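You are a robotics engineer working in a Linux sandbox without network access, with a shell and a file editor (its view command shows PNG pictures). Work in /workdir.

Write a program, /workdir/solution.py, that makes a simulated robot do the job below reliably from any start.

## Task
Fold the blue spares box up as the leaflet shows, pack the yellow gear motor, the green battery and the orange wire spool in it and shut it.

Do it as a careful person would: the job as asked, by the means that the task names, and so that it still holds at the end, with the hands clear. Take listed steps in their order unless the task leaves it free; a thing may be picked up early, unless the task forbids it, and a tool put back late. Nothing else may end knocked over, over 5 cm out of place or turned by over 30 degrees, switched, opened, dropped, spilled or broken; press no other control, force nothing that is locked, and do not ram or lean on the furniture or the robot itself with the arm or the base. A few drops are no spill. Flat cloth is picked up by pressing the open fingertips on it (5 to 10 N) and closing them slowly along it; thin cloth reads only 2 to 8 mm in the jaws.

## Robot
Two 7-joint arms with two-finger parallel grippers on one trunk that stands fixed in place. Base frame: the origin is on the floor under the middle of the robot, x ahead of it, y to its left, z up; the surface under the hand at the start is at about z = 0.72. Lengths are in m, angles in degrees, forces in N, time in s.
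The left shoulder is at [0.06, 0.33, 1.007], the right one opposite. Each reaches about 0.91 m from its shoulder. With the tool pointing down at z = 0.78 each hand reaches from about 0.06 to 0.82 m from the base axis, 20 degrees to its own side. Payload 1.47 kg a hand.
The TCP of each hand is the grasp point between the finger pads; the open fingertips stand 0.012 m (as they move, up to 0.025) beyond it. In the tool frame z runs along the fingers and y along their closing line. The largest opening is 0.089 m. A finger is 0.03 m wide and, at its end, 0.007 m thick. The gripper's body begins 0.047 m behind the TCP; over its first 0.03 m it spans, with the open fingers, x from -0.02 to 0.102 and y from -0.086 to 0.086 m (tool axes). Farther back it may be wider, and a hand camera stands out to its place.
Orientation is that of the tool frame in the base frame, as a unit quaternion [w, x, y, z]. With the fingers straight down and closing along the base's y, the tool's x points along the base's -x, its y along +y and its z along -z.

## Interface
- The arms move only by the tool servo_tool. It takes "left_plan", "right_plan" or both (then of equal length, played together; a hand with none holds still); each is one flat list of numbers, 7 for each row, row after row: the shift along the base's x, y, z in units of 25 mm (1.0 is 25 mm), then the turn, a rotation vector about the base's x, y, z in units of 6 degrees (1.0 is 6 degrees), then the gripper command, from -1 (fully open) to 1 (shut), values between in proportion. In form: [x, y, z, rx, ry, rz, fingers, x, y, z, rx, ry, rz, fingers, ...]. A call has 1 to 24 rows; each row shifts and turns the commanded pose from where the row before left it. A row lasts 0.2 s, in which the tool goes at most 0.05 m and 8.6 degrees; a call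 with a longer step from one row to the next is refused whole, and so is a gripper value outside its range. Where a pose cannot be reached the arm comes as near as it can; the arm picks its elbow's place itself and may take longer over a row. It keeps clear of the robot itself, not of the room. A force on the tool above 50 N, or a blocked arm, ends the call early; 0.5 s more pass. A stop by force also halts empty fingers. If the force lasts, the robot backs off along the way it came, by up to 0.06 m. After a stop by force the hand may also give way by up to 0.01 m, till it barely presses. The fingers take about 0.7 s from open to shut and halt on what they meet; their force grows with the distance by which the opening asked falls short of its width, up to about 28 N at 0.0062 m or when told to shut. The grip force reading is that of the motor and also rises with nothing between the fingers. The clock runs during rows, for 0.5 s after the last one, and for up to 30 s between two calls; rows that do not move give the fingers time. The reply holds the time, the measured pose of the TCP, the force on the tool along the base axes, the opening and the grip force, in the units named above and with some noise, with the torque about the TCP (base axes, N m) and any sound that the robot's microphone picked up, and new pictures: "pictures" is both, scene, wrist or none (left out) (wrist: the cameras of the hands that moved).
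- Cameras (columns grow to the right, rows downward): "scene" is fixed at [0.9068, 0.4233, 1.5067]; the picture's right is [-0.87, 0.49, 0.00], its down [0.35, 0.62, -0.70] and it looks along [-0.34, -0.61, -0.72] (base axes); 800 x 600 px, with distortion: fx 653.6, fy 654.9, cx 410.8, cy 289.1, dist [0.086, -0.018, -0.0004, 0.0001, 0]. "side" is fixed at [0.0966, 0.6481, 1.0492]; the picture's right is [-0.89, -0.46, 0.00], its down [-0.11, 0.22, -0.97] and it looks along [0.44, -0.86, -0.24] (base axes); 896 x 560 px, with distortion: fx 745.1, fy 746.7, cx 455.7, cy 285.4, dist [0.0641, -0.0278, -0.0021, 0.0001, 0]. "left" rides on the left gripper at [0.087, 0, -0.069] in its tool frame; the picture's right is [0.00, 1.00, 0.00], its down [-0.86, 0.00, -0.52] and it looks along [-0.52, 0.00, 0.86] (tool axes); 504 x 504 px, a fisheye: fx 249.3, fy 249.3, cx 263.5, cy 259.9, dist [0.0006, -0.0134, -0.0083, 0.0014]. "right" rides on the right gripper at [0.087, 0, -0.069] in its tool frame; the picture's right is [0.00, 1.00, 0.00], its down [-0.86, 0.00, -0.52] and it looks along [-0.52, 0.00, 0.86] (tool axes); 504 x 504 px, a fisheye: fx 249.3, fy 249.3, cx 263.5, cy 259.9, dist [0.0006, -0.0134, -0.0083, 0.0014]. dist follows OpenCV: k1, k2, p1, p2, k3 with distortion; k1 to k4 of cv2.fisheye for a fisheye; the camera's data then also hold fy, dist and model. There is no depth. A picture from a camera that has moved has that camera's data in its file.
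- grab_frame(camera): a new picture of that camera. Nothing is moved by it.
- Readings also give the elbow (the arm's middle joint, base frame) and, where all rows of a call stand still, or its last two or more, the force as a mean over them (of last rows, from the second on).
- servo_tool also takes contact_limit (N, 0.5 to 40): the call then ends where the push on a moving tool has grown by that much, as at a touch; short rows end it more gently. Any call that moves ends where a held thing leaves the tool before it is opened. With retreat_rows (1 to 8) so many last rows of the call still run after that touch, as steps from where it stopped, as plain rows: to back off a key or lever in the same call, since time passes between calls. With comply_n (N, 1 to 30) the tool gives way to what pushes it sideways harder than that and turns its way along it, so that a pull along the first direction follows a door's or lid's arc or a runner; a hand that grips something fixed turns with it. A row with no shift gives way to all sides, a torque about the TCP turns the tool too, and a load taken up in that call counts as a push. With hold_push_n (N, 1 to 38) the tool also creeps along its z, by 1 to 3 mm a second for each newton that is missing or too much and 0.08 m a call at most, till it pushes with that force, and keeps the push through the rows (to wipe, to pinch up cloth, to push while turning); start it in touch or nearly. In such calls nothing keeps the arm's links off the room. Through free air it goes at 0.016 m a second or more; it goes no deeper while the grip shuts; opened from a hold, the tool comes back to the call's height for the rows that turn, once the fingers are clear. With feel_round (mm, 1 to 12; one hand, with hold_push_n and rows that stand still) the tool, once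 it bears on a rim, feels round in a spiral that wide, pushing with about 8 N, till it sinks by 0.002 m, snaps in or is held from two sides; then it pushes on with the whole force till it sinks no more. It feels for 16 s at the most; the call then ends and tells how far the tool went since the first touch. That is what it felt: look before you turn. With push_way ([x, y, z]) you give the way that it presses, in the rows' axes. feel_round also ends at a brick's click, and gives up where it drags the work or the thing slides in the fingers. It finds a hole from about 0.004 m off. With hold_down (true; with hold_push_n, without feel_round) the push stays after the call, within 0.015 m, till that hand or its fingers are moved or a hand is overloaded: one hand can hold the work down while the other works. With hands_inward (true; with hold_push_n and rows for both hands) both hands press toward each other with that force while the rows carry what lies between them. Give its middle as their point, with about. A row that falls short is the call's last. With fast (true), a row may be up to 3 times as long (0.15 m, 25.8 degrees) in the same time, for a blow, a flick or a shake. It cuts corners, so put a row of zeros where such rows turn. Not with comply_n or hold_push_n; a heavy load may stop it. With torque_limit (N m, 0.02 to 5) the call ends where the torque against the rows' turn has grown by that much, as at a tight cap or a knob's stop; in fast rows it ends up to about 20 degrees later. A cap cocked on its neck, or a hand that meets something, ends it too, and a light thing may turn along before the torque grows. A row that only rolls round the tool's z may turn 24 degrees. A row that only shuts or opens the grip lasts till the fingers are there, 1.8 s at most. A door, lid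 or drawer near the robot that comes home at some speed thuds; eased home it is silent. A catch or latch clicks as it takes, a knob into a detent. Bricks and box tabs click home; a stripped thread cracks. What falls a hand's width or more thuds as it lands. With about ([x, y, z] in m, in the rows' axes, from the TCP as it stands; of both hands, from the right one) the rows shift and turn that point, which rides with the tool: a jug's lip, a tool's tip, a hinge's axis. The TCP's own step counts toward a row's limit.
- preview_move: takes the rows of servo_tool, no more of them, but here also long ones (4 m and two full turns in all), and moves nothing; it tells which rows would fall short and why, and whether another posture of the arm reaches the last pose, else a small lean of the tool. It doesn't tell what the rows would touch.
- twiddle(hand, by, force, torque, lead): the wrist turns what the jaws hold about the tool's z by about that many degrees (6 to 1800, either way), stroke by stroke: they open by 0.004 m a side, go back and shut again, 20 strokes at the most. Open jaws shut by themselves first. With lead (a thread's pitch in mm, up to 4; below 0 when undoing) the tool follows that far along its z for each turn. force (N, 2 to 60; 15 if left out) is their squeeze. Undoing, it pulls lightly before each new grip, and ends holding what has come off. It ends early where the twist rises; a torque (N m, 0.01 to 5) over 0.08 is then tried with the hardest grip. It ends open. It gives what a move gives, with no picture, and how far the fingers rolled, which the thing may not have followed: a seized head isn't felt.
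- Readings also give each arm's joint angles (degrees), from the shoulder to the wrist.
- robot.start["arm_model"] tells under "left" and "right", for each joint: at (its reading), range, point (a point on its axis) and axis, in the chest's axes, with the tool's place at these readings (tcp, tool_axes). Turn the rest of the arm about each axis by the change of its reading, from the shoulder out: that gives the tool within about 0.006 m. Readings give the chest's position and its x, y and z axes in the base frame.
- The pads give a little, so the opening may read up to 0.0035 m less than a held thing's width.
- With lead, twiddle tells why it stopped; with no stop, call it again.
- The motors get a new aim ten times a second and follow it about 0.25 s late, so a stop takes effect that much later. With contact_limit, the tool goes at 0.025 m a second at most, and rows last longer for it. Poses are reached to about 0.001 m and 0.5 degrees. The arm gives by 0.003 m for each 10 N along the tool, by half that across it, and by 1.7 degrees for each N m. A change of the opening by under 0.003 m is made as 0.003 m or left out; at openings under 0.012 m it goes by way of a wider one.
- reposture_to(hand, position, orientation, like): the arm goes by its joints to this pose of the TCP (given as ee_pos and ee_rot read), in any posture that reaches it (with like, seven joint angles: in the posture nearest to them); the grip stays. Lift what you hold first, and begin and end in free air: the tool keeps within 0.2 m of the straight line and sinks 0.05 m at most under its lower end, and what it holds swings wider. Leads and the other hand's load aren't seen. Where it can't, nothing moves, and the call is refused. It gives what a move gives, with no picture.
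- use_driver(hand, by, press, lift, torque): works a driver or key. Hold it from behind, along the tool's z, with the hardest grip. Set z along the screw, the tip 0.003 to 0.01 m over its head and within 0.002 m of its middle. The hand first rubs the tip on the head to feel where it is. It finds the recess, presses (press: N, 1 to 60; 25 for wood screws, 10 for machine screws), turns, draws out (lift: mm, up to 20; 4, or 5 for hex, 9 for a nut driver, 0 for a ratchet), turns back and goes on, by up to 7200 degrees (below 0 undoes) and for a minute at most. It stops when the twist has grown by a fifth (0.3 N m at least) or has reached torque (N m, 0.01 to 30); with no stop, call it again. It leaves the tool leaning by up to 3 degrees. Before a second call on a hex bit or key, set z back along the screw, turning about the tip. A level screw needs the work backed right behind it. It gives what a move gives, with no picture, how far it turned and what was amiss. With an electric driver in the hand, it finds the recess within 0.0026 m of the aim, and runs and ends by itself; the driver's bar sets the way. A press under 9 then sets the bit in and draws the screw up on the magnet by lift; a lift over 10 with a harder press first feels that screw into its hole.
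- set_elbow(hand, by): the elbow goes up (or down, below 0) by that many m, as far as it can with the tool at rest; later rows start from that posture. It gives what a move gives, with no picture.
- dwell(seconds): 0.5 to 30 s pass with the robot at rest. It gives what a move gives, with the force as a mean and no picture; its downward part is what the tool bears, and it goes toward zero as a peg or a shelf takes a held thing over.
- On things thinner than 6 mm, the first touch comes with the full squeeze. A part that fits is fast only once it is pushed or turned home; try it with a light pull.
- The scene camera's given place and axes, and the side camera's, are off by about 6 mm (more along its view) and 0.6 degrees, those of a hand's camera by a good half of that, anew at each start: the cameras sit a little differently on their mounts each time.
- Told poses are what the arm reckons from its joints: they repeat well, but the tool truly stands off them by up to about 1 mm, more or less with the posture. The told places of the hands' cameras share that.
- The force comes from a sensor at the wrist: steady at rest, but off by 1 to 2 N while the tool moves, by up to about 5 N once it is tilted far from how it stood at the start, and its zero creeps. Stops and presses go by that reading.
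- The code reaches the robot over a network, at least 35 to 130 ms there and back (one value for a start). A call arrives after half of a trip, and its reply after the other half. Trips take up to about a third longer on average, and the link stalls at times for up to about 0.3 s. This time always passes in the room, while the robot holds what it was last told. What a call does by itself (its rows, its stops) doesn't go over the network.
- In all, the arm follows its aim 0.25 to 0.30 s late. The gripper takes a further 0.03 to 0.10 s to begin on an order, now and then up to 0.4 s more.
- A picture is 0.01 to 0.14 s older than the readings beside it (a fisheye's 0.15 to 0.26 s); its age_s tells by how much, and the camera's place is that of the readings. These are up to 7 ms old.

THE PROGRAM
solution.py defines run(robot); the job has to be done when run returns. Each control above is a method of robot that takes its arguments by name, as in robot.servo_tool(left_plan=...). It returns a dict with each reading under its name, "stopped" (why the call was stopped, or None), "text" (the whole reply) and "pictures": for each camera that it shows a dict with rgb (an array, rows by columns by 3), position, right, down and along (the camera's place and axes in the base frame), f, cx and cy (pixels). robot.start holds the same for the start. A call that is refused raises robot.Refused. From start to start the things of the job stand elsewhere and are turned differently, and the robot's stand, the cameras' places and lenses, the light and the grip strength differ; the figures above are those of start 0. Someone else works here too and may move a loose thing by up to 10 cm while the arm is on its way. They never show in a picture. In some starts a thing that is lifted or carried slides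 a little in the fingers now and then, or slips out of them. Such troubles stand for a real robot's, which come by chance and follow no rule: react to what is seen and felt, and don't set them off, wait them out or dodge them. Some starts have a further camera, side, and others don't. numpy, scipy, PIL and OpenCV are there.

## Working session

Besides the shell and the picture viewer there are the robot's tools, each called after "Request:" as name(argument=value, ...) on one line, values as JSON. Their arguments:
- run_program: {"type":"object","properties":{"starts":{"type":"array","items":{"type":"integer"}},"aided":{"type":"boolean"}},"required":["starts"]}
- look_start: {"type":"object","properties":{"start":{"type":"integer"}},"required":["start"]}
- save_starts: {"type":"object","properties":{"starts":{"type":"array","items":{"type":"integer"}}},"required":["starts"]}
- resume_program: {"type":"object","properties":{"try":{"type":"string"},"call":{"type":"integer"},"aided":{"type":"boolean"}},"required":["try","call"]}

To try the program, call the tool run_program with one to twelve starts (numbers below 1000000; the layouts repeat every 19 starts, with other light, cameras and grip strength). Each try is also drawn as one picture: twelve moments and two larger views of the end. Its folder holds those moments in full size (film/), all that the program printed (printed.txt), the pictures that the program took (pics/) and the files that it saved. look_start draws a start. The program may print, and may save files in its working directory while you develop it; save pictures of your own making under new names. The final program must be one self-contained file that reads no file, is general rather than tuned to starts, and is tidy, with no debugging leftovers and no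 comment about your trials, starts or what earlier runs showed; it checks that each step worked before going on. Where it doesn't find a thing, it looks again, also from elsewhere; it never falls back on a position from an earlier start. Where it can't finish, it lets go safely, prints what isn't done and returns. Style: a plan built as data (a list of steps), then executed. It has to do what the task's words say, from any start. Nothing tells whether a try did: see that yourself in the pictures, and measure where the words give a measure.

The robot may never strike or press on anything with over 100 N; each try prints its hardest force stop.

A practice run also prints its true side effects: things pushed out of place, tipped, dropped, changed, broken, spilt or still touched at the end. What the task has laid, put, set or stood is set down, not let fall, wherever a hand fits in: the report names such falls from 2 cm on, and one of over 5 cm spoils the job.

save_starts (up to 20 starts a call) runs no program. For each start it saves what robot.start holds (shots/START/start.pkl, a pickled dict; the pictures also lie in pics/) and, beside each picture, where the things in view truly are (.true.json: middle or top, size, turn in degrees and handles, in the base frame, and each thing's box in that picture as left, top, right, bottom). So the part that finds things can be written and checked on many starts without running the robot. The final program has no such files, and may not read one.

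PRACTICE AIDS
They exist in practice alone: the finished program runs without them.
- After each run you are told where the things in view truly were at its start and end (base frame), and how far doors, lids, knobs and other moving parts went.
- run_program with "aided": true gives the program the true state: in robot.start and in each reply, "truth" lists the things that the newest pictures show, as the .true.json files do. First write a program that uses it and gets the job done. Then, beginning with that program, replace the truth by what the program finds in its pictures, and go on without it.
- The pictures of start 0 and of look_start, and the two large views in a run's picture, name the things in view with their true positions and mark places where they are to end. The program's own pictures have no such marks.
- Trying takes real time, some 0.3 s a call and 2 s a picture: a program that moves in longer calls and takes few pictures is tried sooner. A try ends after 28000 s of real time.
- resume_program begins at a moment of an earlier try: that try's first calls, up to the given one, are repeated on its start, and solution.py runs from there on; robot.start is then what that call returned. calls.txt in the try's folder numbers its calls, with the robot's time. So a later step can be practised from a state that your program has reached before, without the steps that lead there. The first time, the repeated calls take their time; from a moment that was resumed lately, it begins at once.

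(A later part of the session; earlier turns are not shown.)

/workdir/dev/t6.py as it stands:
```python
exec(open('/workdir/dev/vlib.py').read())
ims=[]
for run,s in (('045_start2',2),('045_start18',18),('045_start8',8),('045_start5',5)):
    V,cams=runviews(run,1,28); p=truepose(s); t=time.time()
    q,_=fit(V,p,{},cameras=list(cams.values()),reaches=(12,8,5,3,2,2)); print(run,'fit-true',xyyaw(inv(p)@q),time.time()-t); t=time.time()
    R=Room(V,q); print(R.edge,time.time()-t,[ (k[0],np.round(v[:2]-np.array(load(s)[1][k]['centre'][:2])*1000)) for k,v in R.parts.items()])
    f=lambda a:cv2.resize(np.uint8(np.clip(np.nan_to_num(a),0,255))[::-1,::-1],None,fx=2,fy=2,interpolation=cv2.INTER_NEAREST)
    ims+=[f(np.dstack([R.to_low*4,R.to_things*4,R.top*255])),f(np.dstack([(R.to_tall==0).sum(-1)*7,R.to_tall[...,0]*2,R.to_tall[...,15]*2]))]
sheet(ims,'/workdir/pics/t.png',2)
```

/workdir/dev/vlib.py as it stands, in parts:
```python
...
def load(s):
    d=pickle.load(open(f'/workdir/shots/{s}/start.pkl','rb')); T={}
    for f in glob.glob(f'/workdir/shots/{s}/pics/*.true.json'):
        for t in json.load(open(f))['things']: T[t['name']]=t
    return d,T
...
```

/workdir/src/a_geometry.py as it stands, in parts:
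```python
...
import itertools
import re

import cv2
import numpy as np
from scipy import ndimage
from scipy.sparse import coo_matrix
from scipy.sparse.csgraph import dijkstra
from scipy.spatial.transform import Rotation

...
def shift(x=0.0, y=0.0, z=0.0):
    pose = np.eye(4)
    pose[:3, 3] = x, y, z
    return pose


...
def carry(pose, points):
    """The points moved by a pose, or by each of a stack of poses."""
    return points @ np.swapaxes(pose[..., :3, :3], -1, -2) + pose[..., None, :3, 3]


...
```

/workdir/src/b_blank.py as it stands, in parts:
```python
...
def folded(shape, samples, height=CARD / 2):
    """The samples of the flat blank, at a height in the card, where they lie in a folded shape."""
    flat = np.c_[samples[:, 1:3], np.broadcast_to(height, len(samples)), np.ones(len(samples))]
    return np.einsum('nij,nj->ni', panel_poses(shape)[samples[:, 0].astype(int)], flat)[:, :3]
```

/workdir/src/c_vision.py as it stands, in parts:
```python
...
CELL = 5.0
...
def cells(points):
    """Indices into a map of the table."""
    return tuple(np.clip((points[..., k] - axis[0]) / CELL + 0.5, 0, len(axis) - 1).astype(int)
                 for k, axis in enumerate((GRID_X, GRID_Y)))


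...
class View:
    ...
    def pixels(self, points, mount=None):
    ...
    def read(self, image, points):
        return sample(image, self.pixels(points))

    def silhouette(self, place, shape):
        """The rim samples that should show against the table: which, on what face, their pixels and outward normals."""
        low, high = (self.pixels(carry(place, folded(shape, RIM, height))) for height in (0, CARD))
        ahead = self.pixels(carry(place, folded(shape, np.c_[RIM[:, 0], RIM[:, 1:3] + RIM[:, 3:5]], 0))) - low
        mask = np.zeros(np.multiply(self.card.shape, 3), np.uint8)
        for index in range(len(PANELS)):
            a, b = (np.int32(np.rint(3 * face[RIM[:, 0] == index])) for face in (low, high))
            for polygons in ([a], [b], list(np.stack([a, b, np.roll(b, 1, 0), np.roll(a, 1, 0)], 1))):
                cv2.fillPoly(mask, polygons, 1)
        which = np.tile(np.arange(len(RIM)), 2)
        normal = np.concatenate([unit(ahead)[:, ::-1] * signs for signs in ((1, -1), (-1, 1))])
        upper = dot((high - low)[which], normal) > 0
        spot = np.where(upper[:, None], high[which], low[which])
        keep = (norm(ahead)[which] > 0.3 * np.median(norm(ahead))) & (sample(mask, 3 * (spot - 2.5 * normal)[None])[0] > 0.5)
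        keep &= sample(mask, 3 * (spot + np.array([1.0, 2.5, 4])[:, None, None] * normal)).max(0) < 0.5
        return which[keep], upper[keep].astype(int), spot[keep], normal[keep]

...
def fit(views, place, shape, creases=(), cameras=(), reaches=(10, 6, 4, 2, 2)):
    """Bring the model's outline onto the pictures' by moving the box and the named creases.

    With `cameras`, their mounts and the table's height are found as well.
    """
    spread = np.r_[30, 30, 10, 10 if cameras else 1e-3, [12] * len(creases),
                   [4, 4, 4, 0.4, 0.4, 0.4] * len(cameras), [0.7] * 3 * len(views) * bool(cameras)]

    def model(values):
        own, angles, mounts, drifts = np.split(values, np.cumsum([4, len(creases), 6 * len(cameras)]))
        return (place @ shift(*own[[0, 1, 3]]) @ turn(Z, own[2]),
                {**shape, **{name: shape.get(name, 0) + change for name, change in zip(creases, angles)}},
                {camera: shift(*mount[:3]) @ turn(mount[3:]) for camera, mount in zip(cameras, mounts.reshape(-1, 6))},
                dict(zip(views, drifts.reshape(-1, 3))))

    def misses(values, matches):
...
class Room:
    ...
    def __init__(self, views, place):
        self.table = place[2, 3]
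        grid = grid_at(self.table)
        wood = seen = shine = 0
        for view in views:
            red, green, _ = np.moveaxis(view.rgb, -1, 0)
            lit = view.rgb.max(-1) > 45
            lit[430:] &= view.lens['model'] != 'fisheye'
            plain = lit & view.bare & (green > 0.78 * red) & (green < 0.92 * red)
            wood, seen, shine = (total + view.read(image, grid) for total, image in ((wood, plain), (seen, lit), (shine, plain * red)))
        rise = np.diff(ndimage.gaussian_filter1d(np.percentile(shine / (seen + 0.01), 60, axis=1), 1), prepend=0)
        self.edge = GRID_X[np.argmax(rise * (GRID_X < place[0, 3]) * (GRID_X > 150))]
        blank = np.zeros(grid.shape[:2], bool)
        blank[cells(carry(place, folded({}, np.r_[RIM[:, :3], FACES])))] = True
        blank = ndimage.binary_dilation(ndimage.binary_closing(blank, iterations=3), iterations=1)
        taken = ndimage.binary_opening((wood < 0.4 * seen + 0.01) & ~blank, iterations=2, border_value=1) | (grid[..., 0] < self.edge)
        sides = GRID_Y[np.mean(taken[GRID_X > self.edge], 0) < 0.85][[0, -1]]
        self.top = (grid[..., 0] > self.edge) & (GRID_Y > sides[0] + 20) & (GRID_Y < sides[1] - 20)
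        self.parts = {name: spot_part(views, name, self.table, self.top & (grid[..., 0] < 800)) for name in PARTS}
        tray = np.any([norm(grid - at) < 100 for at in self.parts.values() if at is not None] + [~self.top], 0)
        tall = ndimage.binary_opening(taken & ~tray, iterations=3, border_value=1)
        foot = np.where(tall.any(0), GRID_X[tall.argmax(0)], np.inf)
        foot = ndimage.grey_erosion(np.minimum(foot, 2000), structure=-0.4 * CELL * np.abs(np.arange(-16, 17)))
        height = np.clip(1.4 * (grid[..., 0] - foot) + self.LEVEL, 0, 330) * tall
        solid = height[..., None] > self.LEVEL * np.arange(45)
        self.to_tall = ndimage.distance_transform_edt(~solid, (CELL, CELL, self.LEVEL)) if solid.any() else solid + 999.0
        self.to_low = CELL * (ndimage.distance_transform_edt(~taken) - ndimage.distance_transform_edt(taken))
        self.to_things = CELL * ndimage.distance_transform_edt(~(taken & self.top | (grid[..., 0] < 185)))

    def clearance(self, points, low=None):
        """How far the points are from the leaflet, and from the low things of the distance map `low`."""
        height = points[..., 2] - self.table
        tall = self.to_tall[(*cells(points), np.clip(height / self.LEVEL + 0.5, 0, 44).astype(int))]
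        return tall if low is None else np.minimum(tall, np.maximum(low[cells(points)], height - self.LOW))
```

```bash
cd /workdir && for f in e9 e12 e13 e14 e17 e21 e22 e23 e24 f1; do echo "=== $f"; cat dev/$f.py; done
```

```text
=== e9
K=('front wall','wall top','inner wall','left side','right side','left front ear','right front ear','left back ear','right back ear')
Job.look=lambda s,tag,cams=('scene',):[brief(s,tag,K,cam=c) for c in cams]
def relook(s,tag): s.look(tag); s.B=Box(s.b)
def side(s,sx,goal=147.5):
    B=s.B; h='right'
    RH=B.O(90-sx*-45,(-sx,1),30)
    s.turn('left',(None,RH,1.0)); s.turn('right',(None,s.Rlift((sx,0)),1.0))
    s.hold('left',(-sx*28,12),RH)
    L=s.lift('right',(sx*81.5,0),(sx,0),39.7,36,13)
    def ang():
        p,Rm=s.b.pose(h); q=B.inv(p+Rm@[-0.015,0,tipz(0)]); q0=B.inv(L(0,0)[0]+L(0,0)[1]@[-0.015,0,tipz(0)])
        u=sx*(q[0]-q0[0]); z=q[2]-1.5; return math.degrees(math.atan2(z,u)+math.asin(1.5/math.hypot(u,z)))
    top=150; s.wall(L,h,39.7,12,top)
    for i in range(4):
        a=ang()
        if a>goal-1: break
        t=top+min(8,(goal-a)*1.3); s.wall(L,h,39.7,top,t); top=t
    s.r.dwell(seconds=7); s.look('over %.1f %.1f'%(top,ang()))
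    s.wall(L,h,39.7,top,78); s.up('right',0.08); s.up('left',0.08); relook(s,'side')
def ear(s,h,sx,sy,top=152,rho=30,a0=-32):
    B=s.B; R=B.O(90*sy,(sx,0),3); Rb=B.R.T@R
    V=np.array([(x,y,0) for x in(-15,15) for y in(-7,7)]+[(x,y,0) for x in(-8,8) for y in(-12,12)],float)@Rb.T
    def W(a,off=0,z=9):
        c,n=cs(a); u=np.array([-sx*n,sy*c,0]); m=np.array([sx*c,sy*n,0])
        dd=-V@m; w=np.exp((dd-dd.max())/3); t=(w@V)/w.sum()
        return B.W(np.array([sx*82,sy*58.5,z])+u*(rho-t@u)+m*(1.5+dd.max()+off),R)
    s.over(h,W(a0,8),70); s.go(h,W(a0,8))
    s.go(h,*[W(a) for a in np.linspace(a0,top,23)],wait=1); s.r.dwell(seconds=6); s.look('  ear')
    s.go(h,*[W(a) for a in np.linspace(top,80,9)],W(80,4,80))
Job.ear=ear
def front(s):
    B=s.B; RH=B.O(90,(0,1),30)
    s.turn('left',(None,RH,1.0)); s.turn('right',(None,s.Rlift((0,-1)),1.0))
    s.hold('left',(0,35),RH)
    L,c,at,F=lift2(s,'right',(0,-61.5),(0,-1),85.7,58,9,4.5)
    s.go('right',*[L(u,z) for u,z in ((36,66),(28,58),(20,50),(12,42),(6,35),(3,32),(1,32))],step=0.005,wait=2)
    s.r.dwell(seconds=4); s.look('up')
    s.go('right',L(35,25),L(80,25),L(85,90)); s.look('rel')
def run(robot):
    s=Job(robot)
    side(s,1); side(s,-1); s.ears(-1); s.B=Box(s.b); s.ears(1); s.B=Box(s.b); front(s)
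    s.B=B=Box(s.b); R=B.O(0); h='right'
    W=lambda u,z:B.W((0,-61.5-u,z),R,0)
    s.turn(h,(None,R,1.0))
    s.over(h,W(70,62),50); s.go(h,W(70,62)); s.go(h,W(40,64),W(10,70),step=0.008)
    for u,z in ((-1,69),(-9,64),(-16,57),(-21,48),(-25,39),(-26,30),(-25,22),(-21,15),(-17,11),(-14,10),(-12,9),(-10,8),(-8,8)):
        o=s.go(h,W(u,z),step=0.004,wait=2,contact_limit=20); sayr(s,f'{u},{z}')
        if z<50 and u%2: s.look('')
    s.look('end')
    s.go(h,W(-30,20),W(-30,90),step=0.01); s.look('rel',('right','scene'))
=== e12
def square(s,h,sx):
    B=s.B; R=B.O(90 if h=='left' else -90,(sx,0),15); W=lambda x,z:B.W((sx*(x+6),-20,z),R)
    s.over(h,W(100,33),40); s.go(h,W(100,33),W(82,33),step=0.006,wait=3); s.r.dwell(seconds=4); sayr(s,'sq',h); s.go(h,W(95,33),W(95,75))
def run(robot):
    s=Job(robot); B=s.B; h='right'; RH=B.O(0,(0,1),35)
    s.turn('left',(None,RH,1.0)); s.turn('right',(None,B.O(-90),1.0))
    s.hold('left',(0,38),RH)
    square(s,'right',1); square(s,'right',-1); s.look('sq')
    s.B=B=Box(s.b)
    L,c,at,F=lift2(s,'right',(0,-61.5),(0,-1),85.7,58,9,4.5)
    s.go('right',*[L(u,z) for u,z in ((36,66),(28,60),(20,58),(10,58),(2,62),(-6,66),(-14,63),(-22,56))],step=0.004,wait=2); sayr(s,'top'); s.look('')
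    # L(u,z): u of the inner corner; outer corner is at u+30
    for u,z in ((-30,50),(-42,46),(-50,40),(-56,30),(-57,20),(-56,12),(-55,6)):
        o=s.go(h,L(u,z),step=0.004,wait=2); sayr(s,f'{u+30},{z}'); s.look('')
        if o['stopped']: return
=== e13
K=('front wall','wall top','inner wall','left side','right side')
def run(robot):
    s=Job(robot); B=s.B; h='right'; RH=B.O(0,(0,1),35); X=-45
    s.up('left',0.002); s.b.cmd['left']=s.b.pose('left'); s.up('left',0.06)
    s.hold('left',(X,38),RH,n=36); y0=B.inv(s.b.tip('left'))[1]
    L,c,at,F=lift2(s,'right',(X,-61.5),(0,-1),89,58,9,4.5)
    s.go(h,*[L(u,z) for u,z in ((36,66),(28,60),(20,58),(10,58),(2,62),(-6,66),(-14,63),(-22,56),(-30,50),(-42,46),(-50,40),(-56,30),(-57,20),(-56,12),(-55,6),(-52,3))],step=0.004,wait=2); sayr(s,'rolled'); s.look('')
    c=np.array([-47,3.]); 
    for i in range(14):
        o=s.go(h,L(*c),step=0.002,wait=2); f=F(); u,z=at(); sh=B.inv(s.b.tip('left'))[1]-y0; Y=-61.5-(u+30)-sh
        print('%.1f,%.1f sh%.1f'%(Y,z,sh),np.round(f,1),end=' '); s.look('')
        if Y<-52 or f[0]<-26: break
        c+=[3,np.clip(4.5-z,-1,1)]
    s.go(h,(None,None,None),wait=4,hold_push_n=20,hold_down=True,push_way=[0,0,-1]); sayr(s,'anchor'); s.look('')
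    s.b.cmd['left']=s.b.pose('left'); s.up('left',0.06); sayr(s,'free'); s.look('')
    p,R=s.b.pose(h); Y=B.inv(p+R@[0.015,0,tipz(0)])[1]
    R=B.O(0,(1,0),20); W=lambda z:B.W((68,Y-3,z),R,0,(15,0,0))
    s.go('left',B.W((68,40,70),R,0,(15,0,0)),W(65)); s.go('left',W(52),wait=2); sayr(s,'above','left')
    for z in (47,45,43,41,39,37,35,33):
        o=s.go('left',W(z),step=0.002,wait=2); sayr(s,z,'left'); s.look('   ')
        if s.b.truth['wall top']['now']>87: break
    s.up('left',0.08); s.go(h,(s.b.pose(h)[0]+B.R@[0,0.005,0.004],None,None)); s.up(h,0.1); s.look('rel',('scene','right'))
=== e14
K=('back wall','lid','left lid wing','right lid wing','lid flap')
def off(s,h,dz=0.08): s.up(h,dz); s.go(h,(None,None,None),wait=1); s.b.cmd[h]=(s.b.pose(h)[0],s.b.cmd[h][1])
def flap(s,h,hinge,n,r,goal,d,xy,RH,rho=24):
    B=s.B; g=OTHER[h]; n=np.array(n,float)
    s.turn(g,(None,RH,1.0)); s.turn(h,(None,s.Rlift(n),1.0))
    s.hold(g,xy,RH,n=34); p0=s.b.tip(g)
    L=s.lift(h,hinge,n,r,40,d)
    def ang():
        p,Rm=s.b.pose(h); q=B.inv(p+Rm@[-0.015,0,tipz(0)]); q0=B.inv(L(0,0)[0]+L(0,0)[1]@[-0.015,0,tipz(0)])
        u=(q[:2]-q0[:2])@n; z=q[2]-1.5; return math.degrees(math.atan2(z,u)+math.asin(1.5/math.hypot(u,z)))
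    top=goal+4; s.wall(L,h,r,14,top,rho)
    for i in range(4):
        a=ang()
        if a>goal-1: break
        t=top+min(8,(goal-a)*1.3); s.wall(L,h,r,top,t,rho); top=t
    s.r.dwell(seconds=7); sayr(s,'',h); s.look('over %.1f %.1f'%(top,ang()))
    s.wall(L,h,r,top,85,rho); off(s,h); off(s,g); relook(s,'set')
def run(robot):
    s=Job(robot); B=s.B
    flap(s,'left',(76.5,171),(1,0),32.5,160,15,(-20,165),B.O(-45,(-1,-1),30))
    B=s.B; flap(s,'right',(-76.5,171),(-1,0),32.5,160,15,(15,175),B.O(-45,(1,1),30))
    B=s.B; flap(s,'left',(0,216.6),(0,1),32.9,170,17,(0,148),B.O(0,(0,-1),35))
    s.look('',('right','left'))
=== e17
K=('back wall','lid','left lid wing','right lid wing','lid flap','left back ear','right back ear')
def run(robot):
    s=Job(robot); B=s.B; h='left'; s.look('0')
    RH=B.O(0,(0,-1),35)
    s.turn('right',(None,RH,1.0)); s.turn(h,(None,B.O(90),1.0))
    s.hold('right',(0,-8),RH,n=25); sayr(s,'hold')
    ear(s,h,-1,1,top=150,a0=45); s.look('ear'); s.up(h,0.05)
    R0=B.O(90,(0,1),45); G=24
    s.turn(h,(None,R0,gcmd(G/1000)))
    def W(a,g):
        Q=rot([1,0,0],a); p=np.array([0,61.5,1.5])+Q@(np.array([-75,158,17])-[0,61.5,1.5]); R=B.R@Q@B.R.T@R0
        return (B.W(p,R,3)[0],R,gcmd(g/1000))
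    s.over(h,W(0,G),60); s.go(h,W(0,G),wait=1); sayr(s,'at',h); s.go(h,W(0,0),wait=5); sayr(s,'grip',h); s.look('')
    for a in range(10,91,10):
        s.go(h,W(a-5,0),W(a,0),wait=2); sayr(s,a,h)
        if a in(20,50,90): s.look('')
    s.r.dwell(seconds=7); s.go(h,*[W(a,0) for a in range(85,50,-5)],wait=2); sayr(s,'back',h); s.look('')
    s.go(h,W(55,G),wait=4); s.go(h,(s.b.cmd[h][0]-s.b.cmd[h][1][:,2]*0.07,None,None)); s.up(h,0.05); off(s,'right',0.1); s.look('rel',('scene','side'))
=== e21
K=('back wall','lid','left lid wing','right lid wing','lid flap','left back ear','right back ear')
def run(robot):
    s=Job(robot); B=s.B; h='left'; s.look('0')
    RH=B.O(-90,(0,-1),20); R=B.O(90,(0,1),40)
    s.turn('right',(None,RH,1.0)); s.turn(h,(None,R,1.0))
    G=lambda y,z:B.W((0,y,z),RH,0,(-15,0,0))
    s.over('right',G(-51.5,55),50); s.go('right',G(-51.5,55),wait=2); s.go('right',G(-51.5,40),step=0.002,contact_limit=4); s.up('right',-0.003,wait=2); sayr(s,'hold')
    L=lambda u,z,R=R:B.W((0,61.5+u,z),R,0,(-15,0,0))
    s.over(h,L(120,60),80); s.go(h,L(120,60))
    s.go(h,*[L(112*cs(a)[0]+1.5*cs(a)[1],1.5+112*cs(a)[1]) for a in range(35,91,5)],step=0.008)
    for a in (15,30,45,55,60,65,70,73,76,79,82,85,88,90,92,94,96):
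        c,n=cs(a); t=40-a*0.1; Ra=B.O(90,(0,1),t)
        low=max(0,30*(math.sin(math.radians(t))*n-math.cos(math.radians(t))*c))
        o=s.go(h,L(-70*n+(1.5+low)*c,43.5+70*c+(1.5+low)*n,Ra),step=0.004,wait=2)
        if a>50: sayr(s,a,h); s.look('')
        if a==82: s.go('right',(s.b.cmd['right'][0]+B.R@[0,-0.004,0],None,None),wait=1)
        if s.b.F(h)[2]>20: break
    s.b.take(s.r.dwell(seconds=2))
    s.up(h,0.02); s.look('rel'); s.up(h,0.12); s.look('rel'); off(s,'right'); s.b.take(s.r.dwell(seconds=5)); s.look('',('scene','side'))
=== e22
K=('back wall','lid','left lid wing','right lid wing','lid flap','left back ear','right back ear')
def run(robot):
    s=Job(robot); B=s.B; h='left'
    flap(s,'left',(0,216.6),(0,1),32.9,98,17,(0,148),B.O(0,(0,-1),35)); B=s.B
    RH=B.O(-90,(0,-1),30)
    s.turn('right',(None,RH,1.0)); s.turn(h,(None,B.O(90),1.0))
    s.hold('right',(0,0),RH,n=25); sayr(s,'hold')
    ear(s,h,-1,1,top=150,a0=45); s.look('ear'); s.up(h,0.05)
    pinchraise(s); off(s,'right',0.1); relook(s,'rel')
    shut2(s)
=== e23
K=('back wall','lid','left lid wing','right lid wing','lid flap','left back ear','right back ear')
def run(robot):
    s=Job(robot); shut2(s)
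=== e24
K=('back wall','lid','left lid wing','right lid wing','lid flap','left back ear','right back ear')
def run(robot):
    s=Job(robot); B=s.B; h='left'; g='right'; s.look('0'); out=False
    s.up(h,-0.001)
    for i in range(14):
        o=s.go(h,(s.b.cmd[h][0]+B.R@[0,-0.0006,-0.003],None,None),wait=2); sayr(s,i,h); s.look('')
        if not out and s.b.truth['lid']['now']>80: out=True; s.go(g,(s.b.cmd[g][0]+B.R@[0,-0.012,0.002],None,None),wait=1)
        if s.b.F(h)[2]>20: break
    s.b.take(s.r.dwell(seconds=6))
    for i in range(5): s.up(h,0.003,wait=2); sayr(s,i,h); s.look('rel')
    s.up(h,0.12); s.look('rel'); off(s,g); s.b.take(s.r.dwell(seconds=30)); s.look('',('scene','side'))
=== f1

import pickle,time
def run(robot):
    np.set_printoptions(suppress=True,linewidth=200,precision=1)
    rig=Rig(robot); T={}
    def things(o):
        t=o.get('truth'); t=t['things'] if isinstance(t,dict) else (t or [])
        for x in t: T[x['name']]=x
    things(robot.start); t0=time.time()
    b=T['blue spares box']; box=shift(b['centre'][0]*1000,b['centre'][1]*1000,720)@turn(Z,b['yaw'])
    c=(box@[0,50,0,1])[:3]; views=[]
    def shot(cam):
        o=robot.grab_frame(camera=cam); things(o); p=dict(o['pictures'][cam]); p['name']=cam; p['tool']=rig.hands[cam].measured() if cam!='scene' else None; p['time']=o.get('time_s'); views.append(p)
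    def park(s):
        sg=1 if s=='left' else -1
        return tool(c+[-50,sg*290,230],-90*sg,40,90*sg)
    def fly(h,p):
        t=rig.reply['time_s']; h.fly(p); print(h.side,'%.1fs'%(rig.reply['time_s']-t),posture(h.side,p)[0],h.reading('joint angles'),(h.measured()-p)[:3,3])
    for s,h in rig.hands.items(): h.move(rest=1,gap=0)
    for s,h in rig.hands.items(): fly(h,park(s))
    shot('scene')
    for s,h in rig.hands.items():
        shot(s)
        d=(c-SHOULDER[s])*[1,1,0]; a=bearing(d[0],d[1])
        for k in (-120,0,120):
            p=c-60*np.array([cos(a+k),sin(a+k),0]); e=(p-SHOULDER[s])*[1,1,0]; p=p-unit(e)*max(0,norm(e)-600)
            fly(h,tool(p+[0,0,210],a+k)); shot(s)
        fly(h,park(s))
    h=rig.hands['left']; d=(box[:3,3]-SHOULDER['left']); a=bearing(d[0],d[1])
    P=lambda z,k=0,x=0,y=0:tool(box[:3,3]+[x,y,z],a+k)
    fly(h,P(100)); h.move(P(0),gap=70,step=20,contact_limit=None) if False else None
    h.move(P(30),gap=70,rest=2); h.tare(); h.move(P(-15),step=3,contact_limit=3); print('touch',h.point())
    def say(tag):
        shot('scene'); b=T['blue spares box']; print(tag,h.point(),h.force(),h.reading('ft_force'),'%.1f'%h.opening(),b['centre'],b['yaw'],rig.reply['time_s'])
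    h.nudge(z=-4,rest=2); say('press')
    h.nudge(y=40,step=5,rest=2); say('shift')
    h.move(h.local(h.aim)@turn(Z,-20),rest=2); say('turn')
    h.nudge(z=80)
    pickle.dump(dict(views=views[:9],box=box),open('views.pkl','wb'))
    print(rig.reply['text'][:900]); print(time.time()-t0)
```

View /workdir/start0/pics/000_scene.png

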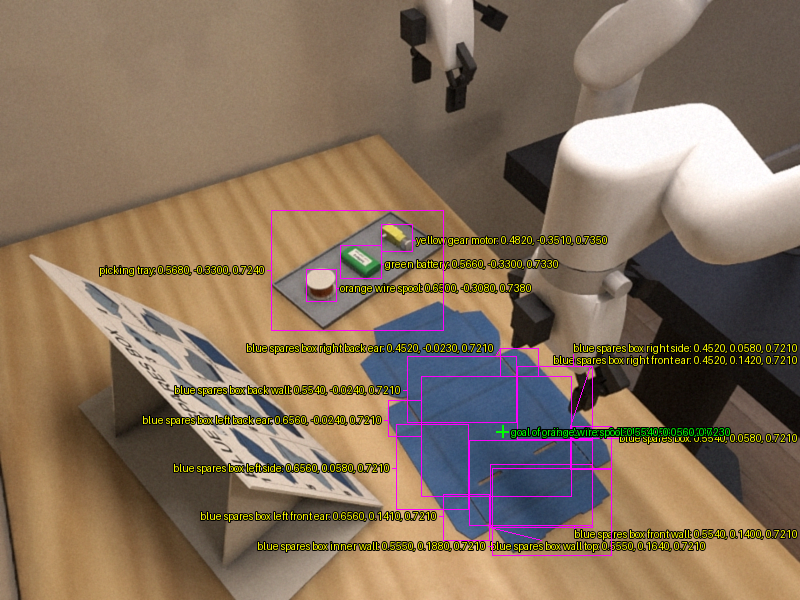

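```bash
cd /workdir && python3 - <<'E'
import re
p='src/c_vision.py'; s=open(p).read()
s=s.replace("""        tall = ndimage.binary_opening(taken & ~tray, iterations=3, border_value=1)
""","""        tall = ndimage.binary_opening(taken & ~tray, iterations=3)
""")
s=s.replace("""        self.to_low = CELL * (ndimage.distance_transform_edt(~taken) - ndimage.distance_transform_edt(taken))
        self.to_things = CELL * ndimage.distance_transform_edt(~(taken & self.top | (grid[..., 0] < 185)))

    def clearance(self, points, low=None):
        \"\"\"How far the points are from the leaflet, and from the low things of the distance map `low`.\"\"\"
        height = points[..., 2] - self.table
        tall = self.to_tall[(*cells(points), np.clip(height / self.LEVEL + 0.5, 0, 44).astype(int))]
        return tall if low is None else np.minimum(tall, np.maximum(low[cells(points)], height - self.LOW))
""","""        self.free, self.open = (CELL * (ndimage.distance_transform_edt(~mask) - ndimage.distance_transform_edt(mask))
                                for mask in (taken, taken & self.top | (grid[..., 0] < 185)))

    def clearance(self, points, plan):
        \"\"\"How far the points are from the leaflet and from low things, by the map `free` (of bare table) or `open`.\"\"\"
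        height = points[..., 2] - self.table
        tall = self.to_tall[(*cells(points), np.clip(height / self.LEVEL + 0.5, 0, 44).astype(int))]
        return np.minimum(tall, np.maximum(plan[cells(points)], height - self.LOW))
""")
s=s.replace("""    With `cameras`, their mounts and the table's height are found as well.
    \"\"\"
    spread = np.r_[30, 30, 10, 10 if cameras else 1e-3, [12] * len(creases),
                   [4, 4, 4, 0.4, 0.4, 0.4] * len(cameras), [0.7] * 3 * len(views) * bool(cameras)]
""","""    With `cameras`, their mounts are found as well.
    \"\"\"
    spread = np.r_[30, 30, 10, [8] * len(creases),
                   [4, 4, 4, 0.4, 0.4, 0.4] * len(cameras), [0.7] * 3 * len(views) * bool(cameras)]
""")
s=s.replace("np.cumsum([4, len(creases)","np.cumsum([3, len(creases)").replace("shift(*own[[0, 1, 3]])","shift(*own[:2])")
s=s.replace("""    def silhouette(self, place, shape):""","""    def overlap(self, place, shape):
        \"\"\"How many more pixels of card than of table the model covers.\"\"\"
        rim = np.int32(np.rint(self.pixels(carry(place, folded(shape, RIM)))))
        mask = np.zeros(self.card.shape, np.uint8)
        for index in range(len(PANELS)):
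            cv2.fillPoly(mask, [rim[RIM[:, 0] == index]], 1)
        return int(self.card[mask > 0].sum()) - int(self.bare[mask > 0].sum())

    def silhouette(self, place, shape):""")
open(p,'w').write(s)
p='src/a_geometry.py'; s=open(p).read()
s=s.replace("""from scipy.sparse import coo_matrix
from scipy.sparse.csgraph import dijkstra
""","").replace("import re\n","import re\nfrom dataclasses import dataclass, field\nfrom functools import partial\n")
open(p,'w').write(s)
p='dev/t6.py'; s=open(p).read()
s=s.replace('R.to_low','R.free').replace('R.to_things','R.open')
open(p,'w').write(s)
E
python3 dev/t6.py; nproc; free -g | head -2
```

```text
045_start2 fit-true [-0.67 -0.94  0.   -0.15] 0.6509108543395996
295.0 0.5005419254302979 [('y', array([-2.,  6.])), ('g', array([-3.,  2.])), ('o', array([-3., 20.]))]
045_start18 fit-true [ 0.74 -2.09  0.    0.09] 0.6580946445465088
195.0 0.4655632972717285 [('y', array([ -4., -13.])), ('g', array([0., 1.])), ('o', array([-1., 19.]))]
045_start8 fit-true [-0.27 -1.25  0.   -0.1 ] 0.6475563049316406
195.0 0.5005078315734863 [('y', array([-0., 11.])), ('g', array([-1.,  2.])), ('o', array([ 3., 20.]))]
045_start5 fit-true [ 0.19 -0.14  0.   -0.31] 0.653287410736084
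345.0 0.423198938369751 [('y', array([ -1., -13.])), ('g', array([-1.,  1.])), ('o', array([-6., 16.]))]
2
               total        used        free      shared  buff/cache   available
Mem:               3           0           3           0           0           3
```

View /workdir/pics/t.png

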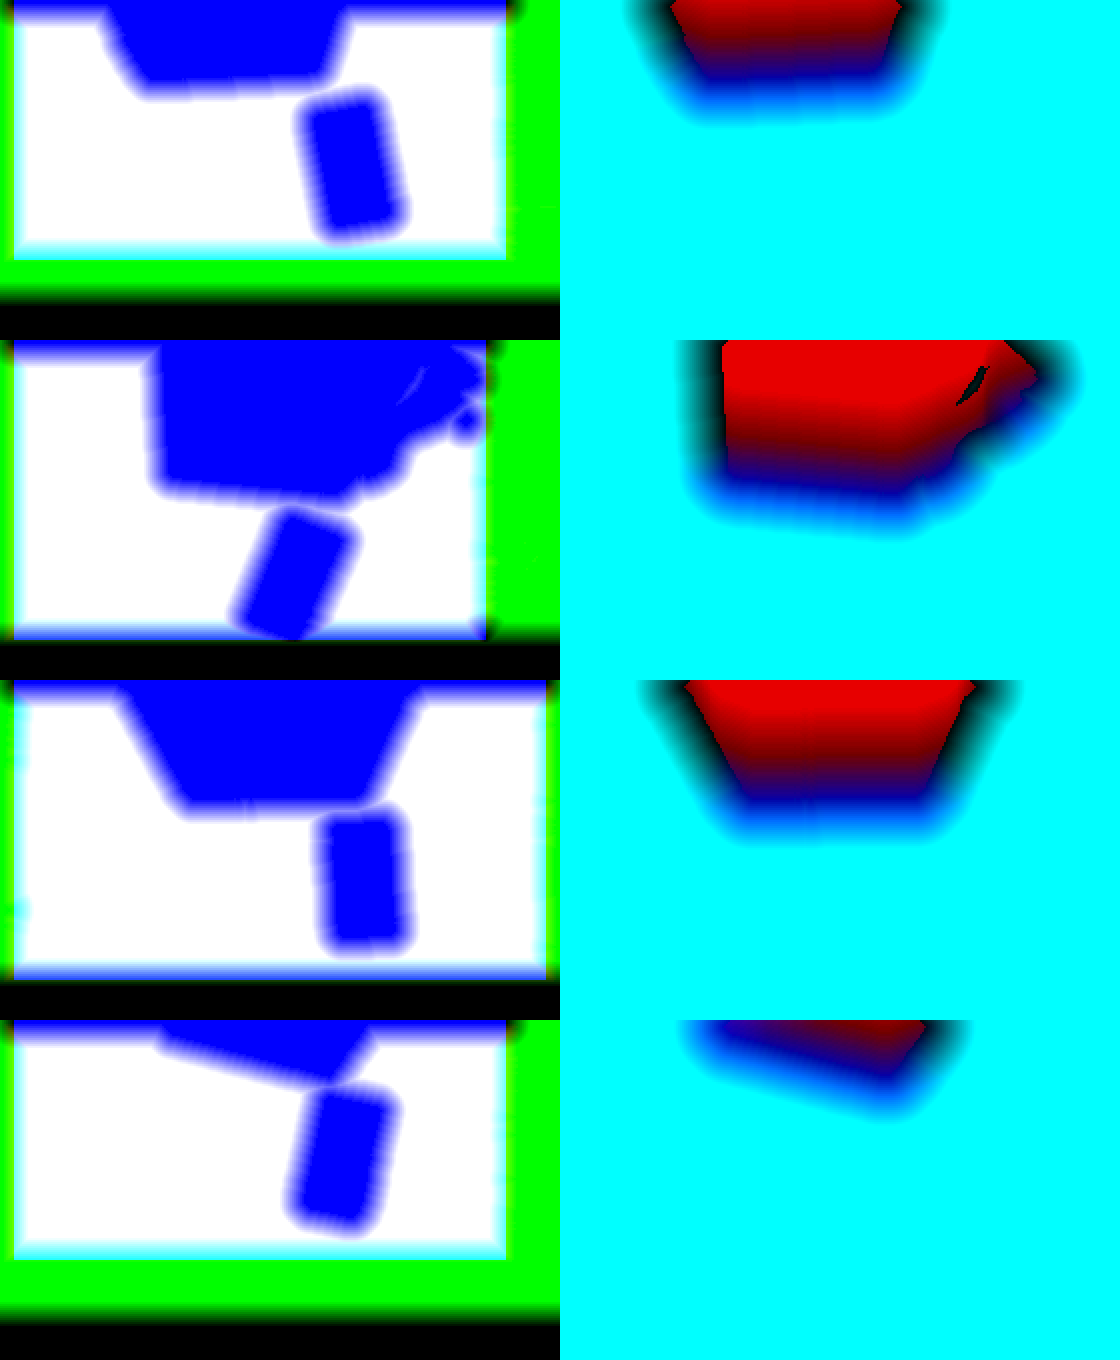

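```bash
cd /workdir && cat dev/lay.py; python3 - <<'E'
exec(open('/workdir/dev/vlib.py').read())
d,T=load(18)
for k,v in T.items():
    if 'blue spares box ' not in k or 'lid' in k: print(k,{a:b for a,b in v.items() if a not in('name','box')})
E
cat runs/045_start2/printed.txt | tail -30; ls runs/045_start2; cat last.sh
```

```text
import sys; sys.path.insert(0,'/workdir/dev')
from cam import *
for s in range(19):
    d,T=load(s); b=T['blue spares box']; t=T.get('picking tray'); l=T.get('box leaflet')
    f=lambda x:'-' if x is None else '%6.3f %6.3f y%5.0f'%(x['centre'][0],x['centre'][1],x['yaw'])
    print('%2d box'%s,f(b),'| tray',f(t),'| leaf',f(l),'|',' '.join('%s(%.2f,%.2f)'%(n.split()[0][0],*T[n]['centre'][:2]) for n in T if n.split()[0] in('yellow','green','orange')),'L',np.round(d['left_ee_pos'],2),'R',np.round(d['right_ee_pos'],2))
print(T.get('box leaflet'),T.get('picking tray')); print([ (k,v) for k,v in T.items() if k.split()[0] in('yellow','green','orange')])
print(d.keys())
blue spares box {'centre': [0.394, 0.276, 0.721], 'size': [0.163, 0.123, 0.003], 'yaw': -44.0, 'tilt': 0, 'foot_top_z': [0.72, 0.723]}
yellow gear motor {'centre': [0.267, 0.053, 0.735], 'size': [0.036, 0.061, 0.022], 'yaw': -22.0, 'tilt': 0, 'foot_top_z': [0.724, 0.746]}
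green battery {'centre': [0.346, 0.019, 0.733], 'size': [0.068, 0.037, 0.019], 'yaw': -112.0, 'tilt': 0, 'foot_top_z': [0.724, 0.743]}
orange wire spool {'centre': [0.427, -0.014, 0.738], 'size': [0.048, 0.048, 0.028], 'yaw': -112.0, 'tilt': 0, 'foot_top_z': [0.724, 0.752]}
blue spares box left lid wing {'centre': [0.442, 0.456, 0.721], 'handles': [[0.441, 0.469, 0.721]], 'moves': 'turns', 'axis': [0.7, 0.71, 0.0], 'pivot': [0.451, 0.444, 0.721], 'now': 0.0, 'shut_open': [90.0, 0.0]}
blue spares box lid {'centre': [0.506, 0.39, 0.721], 'moves': 'turns', 'axis': [0.71, -0.7, 0.0], 'pivot': [0.466, 0.349, 0.721], 'now': -0.0, 'shut_open': [90.0, 0.0]}
blue spares box lid flap {'centre': [0.557, 0.442, 0.721], 'handles': [[0.563, 0.448, 0.721]], 'moves': 'turns', 'axis': [0.71, -0.7, 0.0], 'pivot': [0.545, 0.43, 0.721], 'now': 0.0, 'shut_open': [90.0, 0.0]}
picking tray {'centre': [0.348, 0.018, 0.724], 'size': [0.136, 0.276, 0.009], 'yaw': -112.0, 'tilt': 0, 'foot_top_z': [0.72, 0.729]}
blue spares box right lid wing {'centre': [0.573, 0.327, 0.721], 'handles': [[0.587, 0.327, 0.721]], 'moves': 'turns', 'axis': [-0.7, -0.71, 0.0], 'pivot': [0.561, 0.336, 0.721], 'now': 0.0, 'shut_open': [90.0, 0.0]}
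right 5.6s [ 55.5  26.    0.   84.2   0.   69.7 124.7] [ 57.1  25.8  -2.1  84.7   1.   69.3 124. ] [-0.4  0.2  0.5]
right 3.4s [ 50.8  14.6   0.  100.7  -0.   64.7   0. ] [ 46.9  14.6   4.2 100.7  -1.   64.7   0.6] [ 0.6 -0.2  0.4]
right 3.5s [  46.1   26.     0.    84.2    0.    69.7 -124.7] [  42.9   26.     4.1   84.3   -2.    69.7 -123.4] [-0.1  0.3  0.4]
right 2.3s [   5.1  -23.4    0.   146.5   46.4   62.2 -110.1] [   6.2  -23.4   -1.2  146.6   46.1   61.9 -109.3] [ 0.1 -0.3  0. ]
left 3.6s [ 27.7  11.    0.  125.1  -0.   43.9   0. ] [ 25.8  11.2   2.  125.   -0.6  44.1   0.2] [-0.6 -0.8 -0.1]
touch [482.5 108.9 717.4]
press [482.5 108.  717.1] [-3.2  1.5  7.6] [-2.6  1.   7.3] 69.6 [0.482, 0.108, 0.721] 54.0 48.2
shift [484.4 145.9 717.1] [-0.8 -2.7  7.1] [-0.4 -2.8  6.7] 69.9 [0.483, 0.135, 0.721] 55.0 51.0
turn [485.4 148.8 716.9] [1.5 0.3 7.3] [2.  0.1 7. ] 69.6 [0.482, 0.135, 0.721] 55.0 52.9
time_s: 54.3
left_ee_pos: [0.4826, 0.1489, 0.817]
left_ee_rot: [0.001, 0.998, -0.064, 0.004]
left_ft_force: [-0.3, -0.2, -0.1]
left_moment: [0.03, -0.05, 0.0]
left_finger_gap: 0.0692
left_grasp_force: 0.0
left_joint angles: [28.4, 11.2, -5.2, 130.6, 1.5, 37.7, 14.8]
left_elbow: [0.1581, 0.2832, 1.284]
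right_ee_pos: [0.3918, -0.1685, 0.9686]
right_ee_rot: [-0.242, 0.664, 0.665, 0.242]
right_ft_force: [-0.4, -0.1, 0.4]
right_moment: [-0.01, -0.07, -0.03]
right_finger_gap: 0.0
right_grasp_force: 22.2
right_joint angles: [6.2, -23.3, -1.2, 146.5, 45.9, 62.0, -109.3]
right_elbow: [-0.007, -0.338, 1.2969]
left joints allow a turn about the tool's z of: [200.0, -200.0]
chest position: [0.0001, -0.0001, 1.007]
chest axes: [[1.0, 0.0, -0.0001], [0.0, 1.0, 0.0], [0.0001, 0.0, 1.0]]
105.9284942150116
calls.txt
film
film.png
pics
printed.txt
solution.py
views.pkl
#!/bin/bash
d=$(ls -d /workdir/runs/* | sort -t/ -k4 -n | tail -1); echo $d; tail -${1:-70} $d/printed.txt | cut -c1-${2:-260}
```

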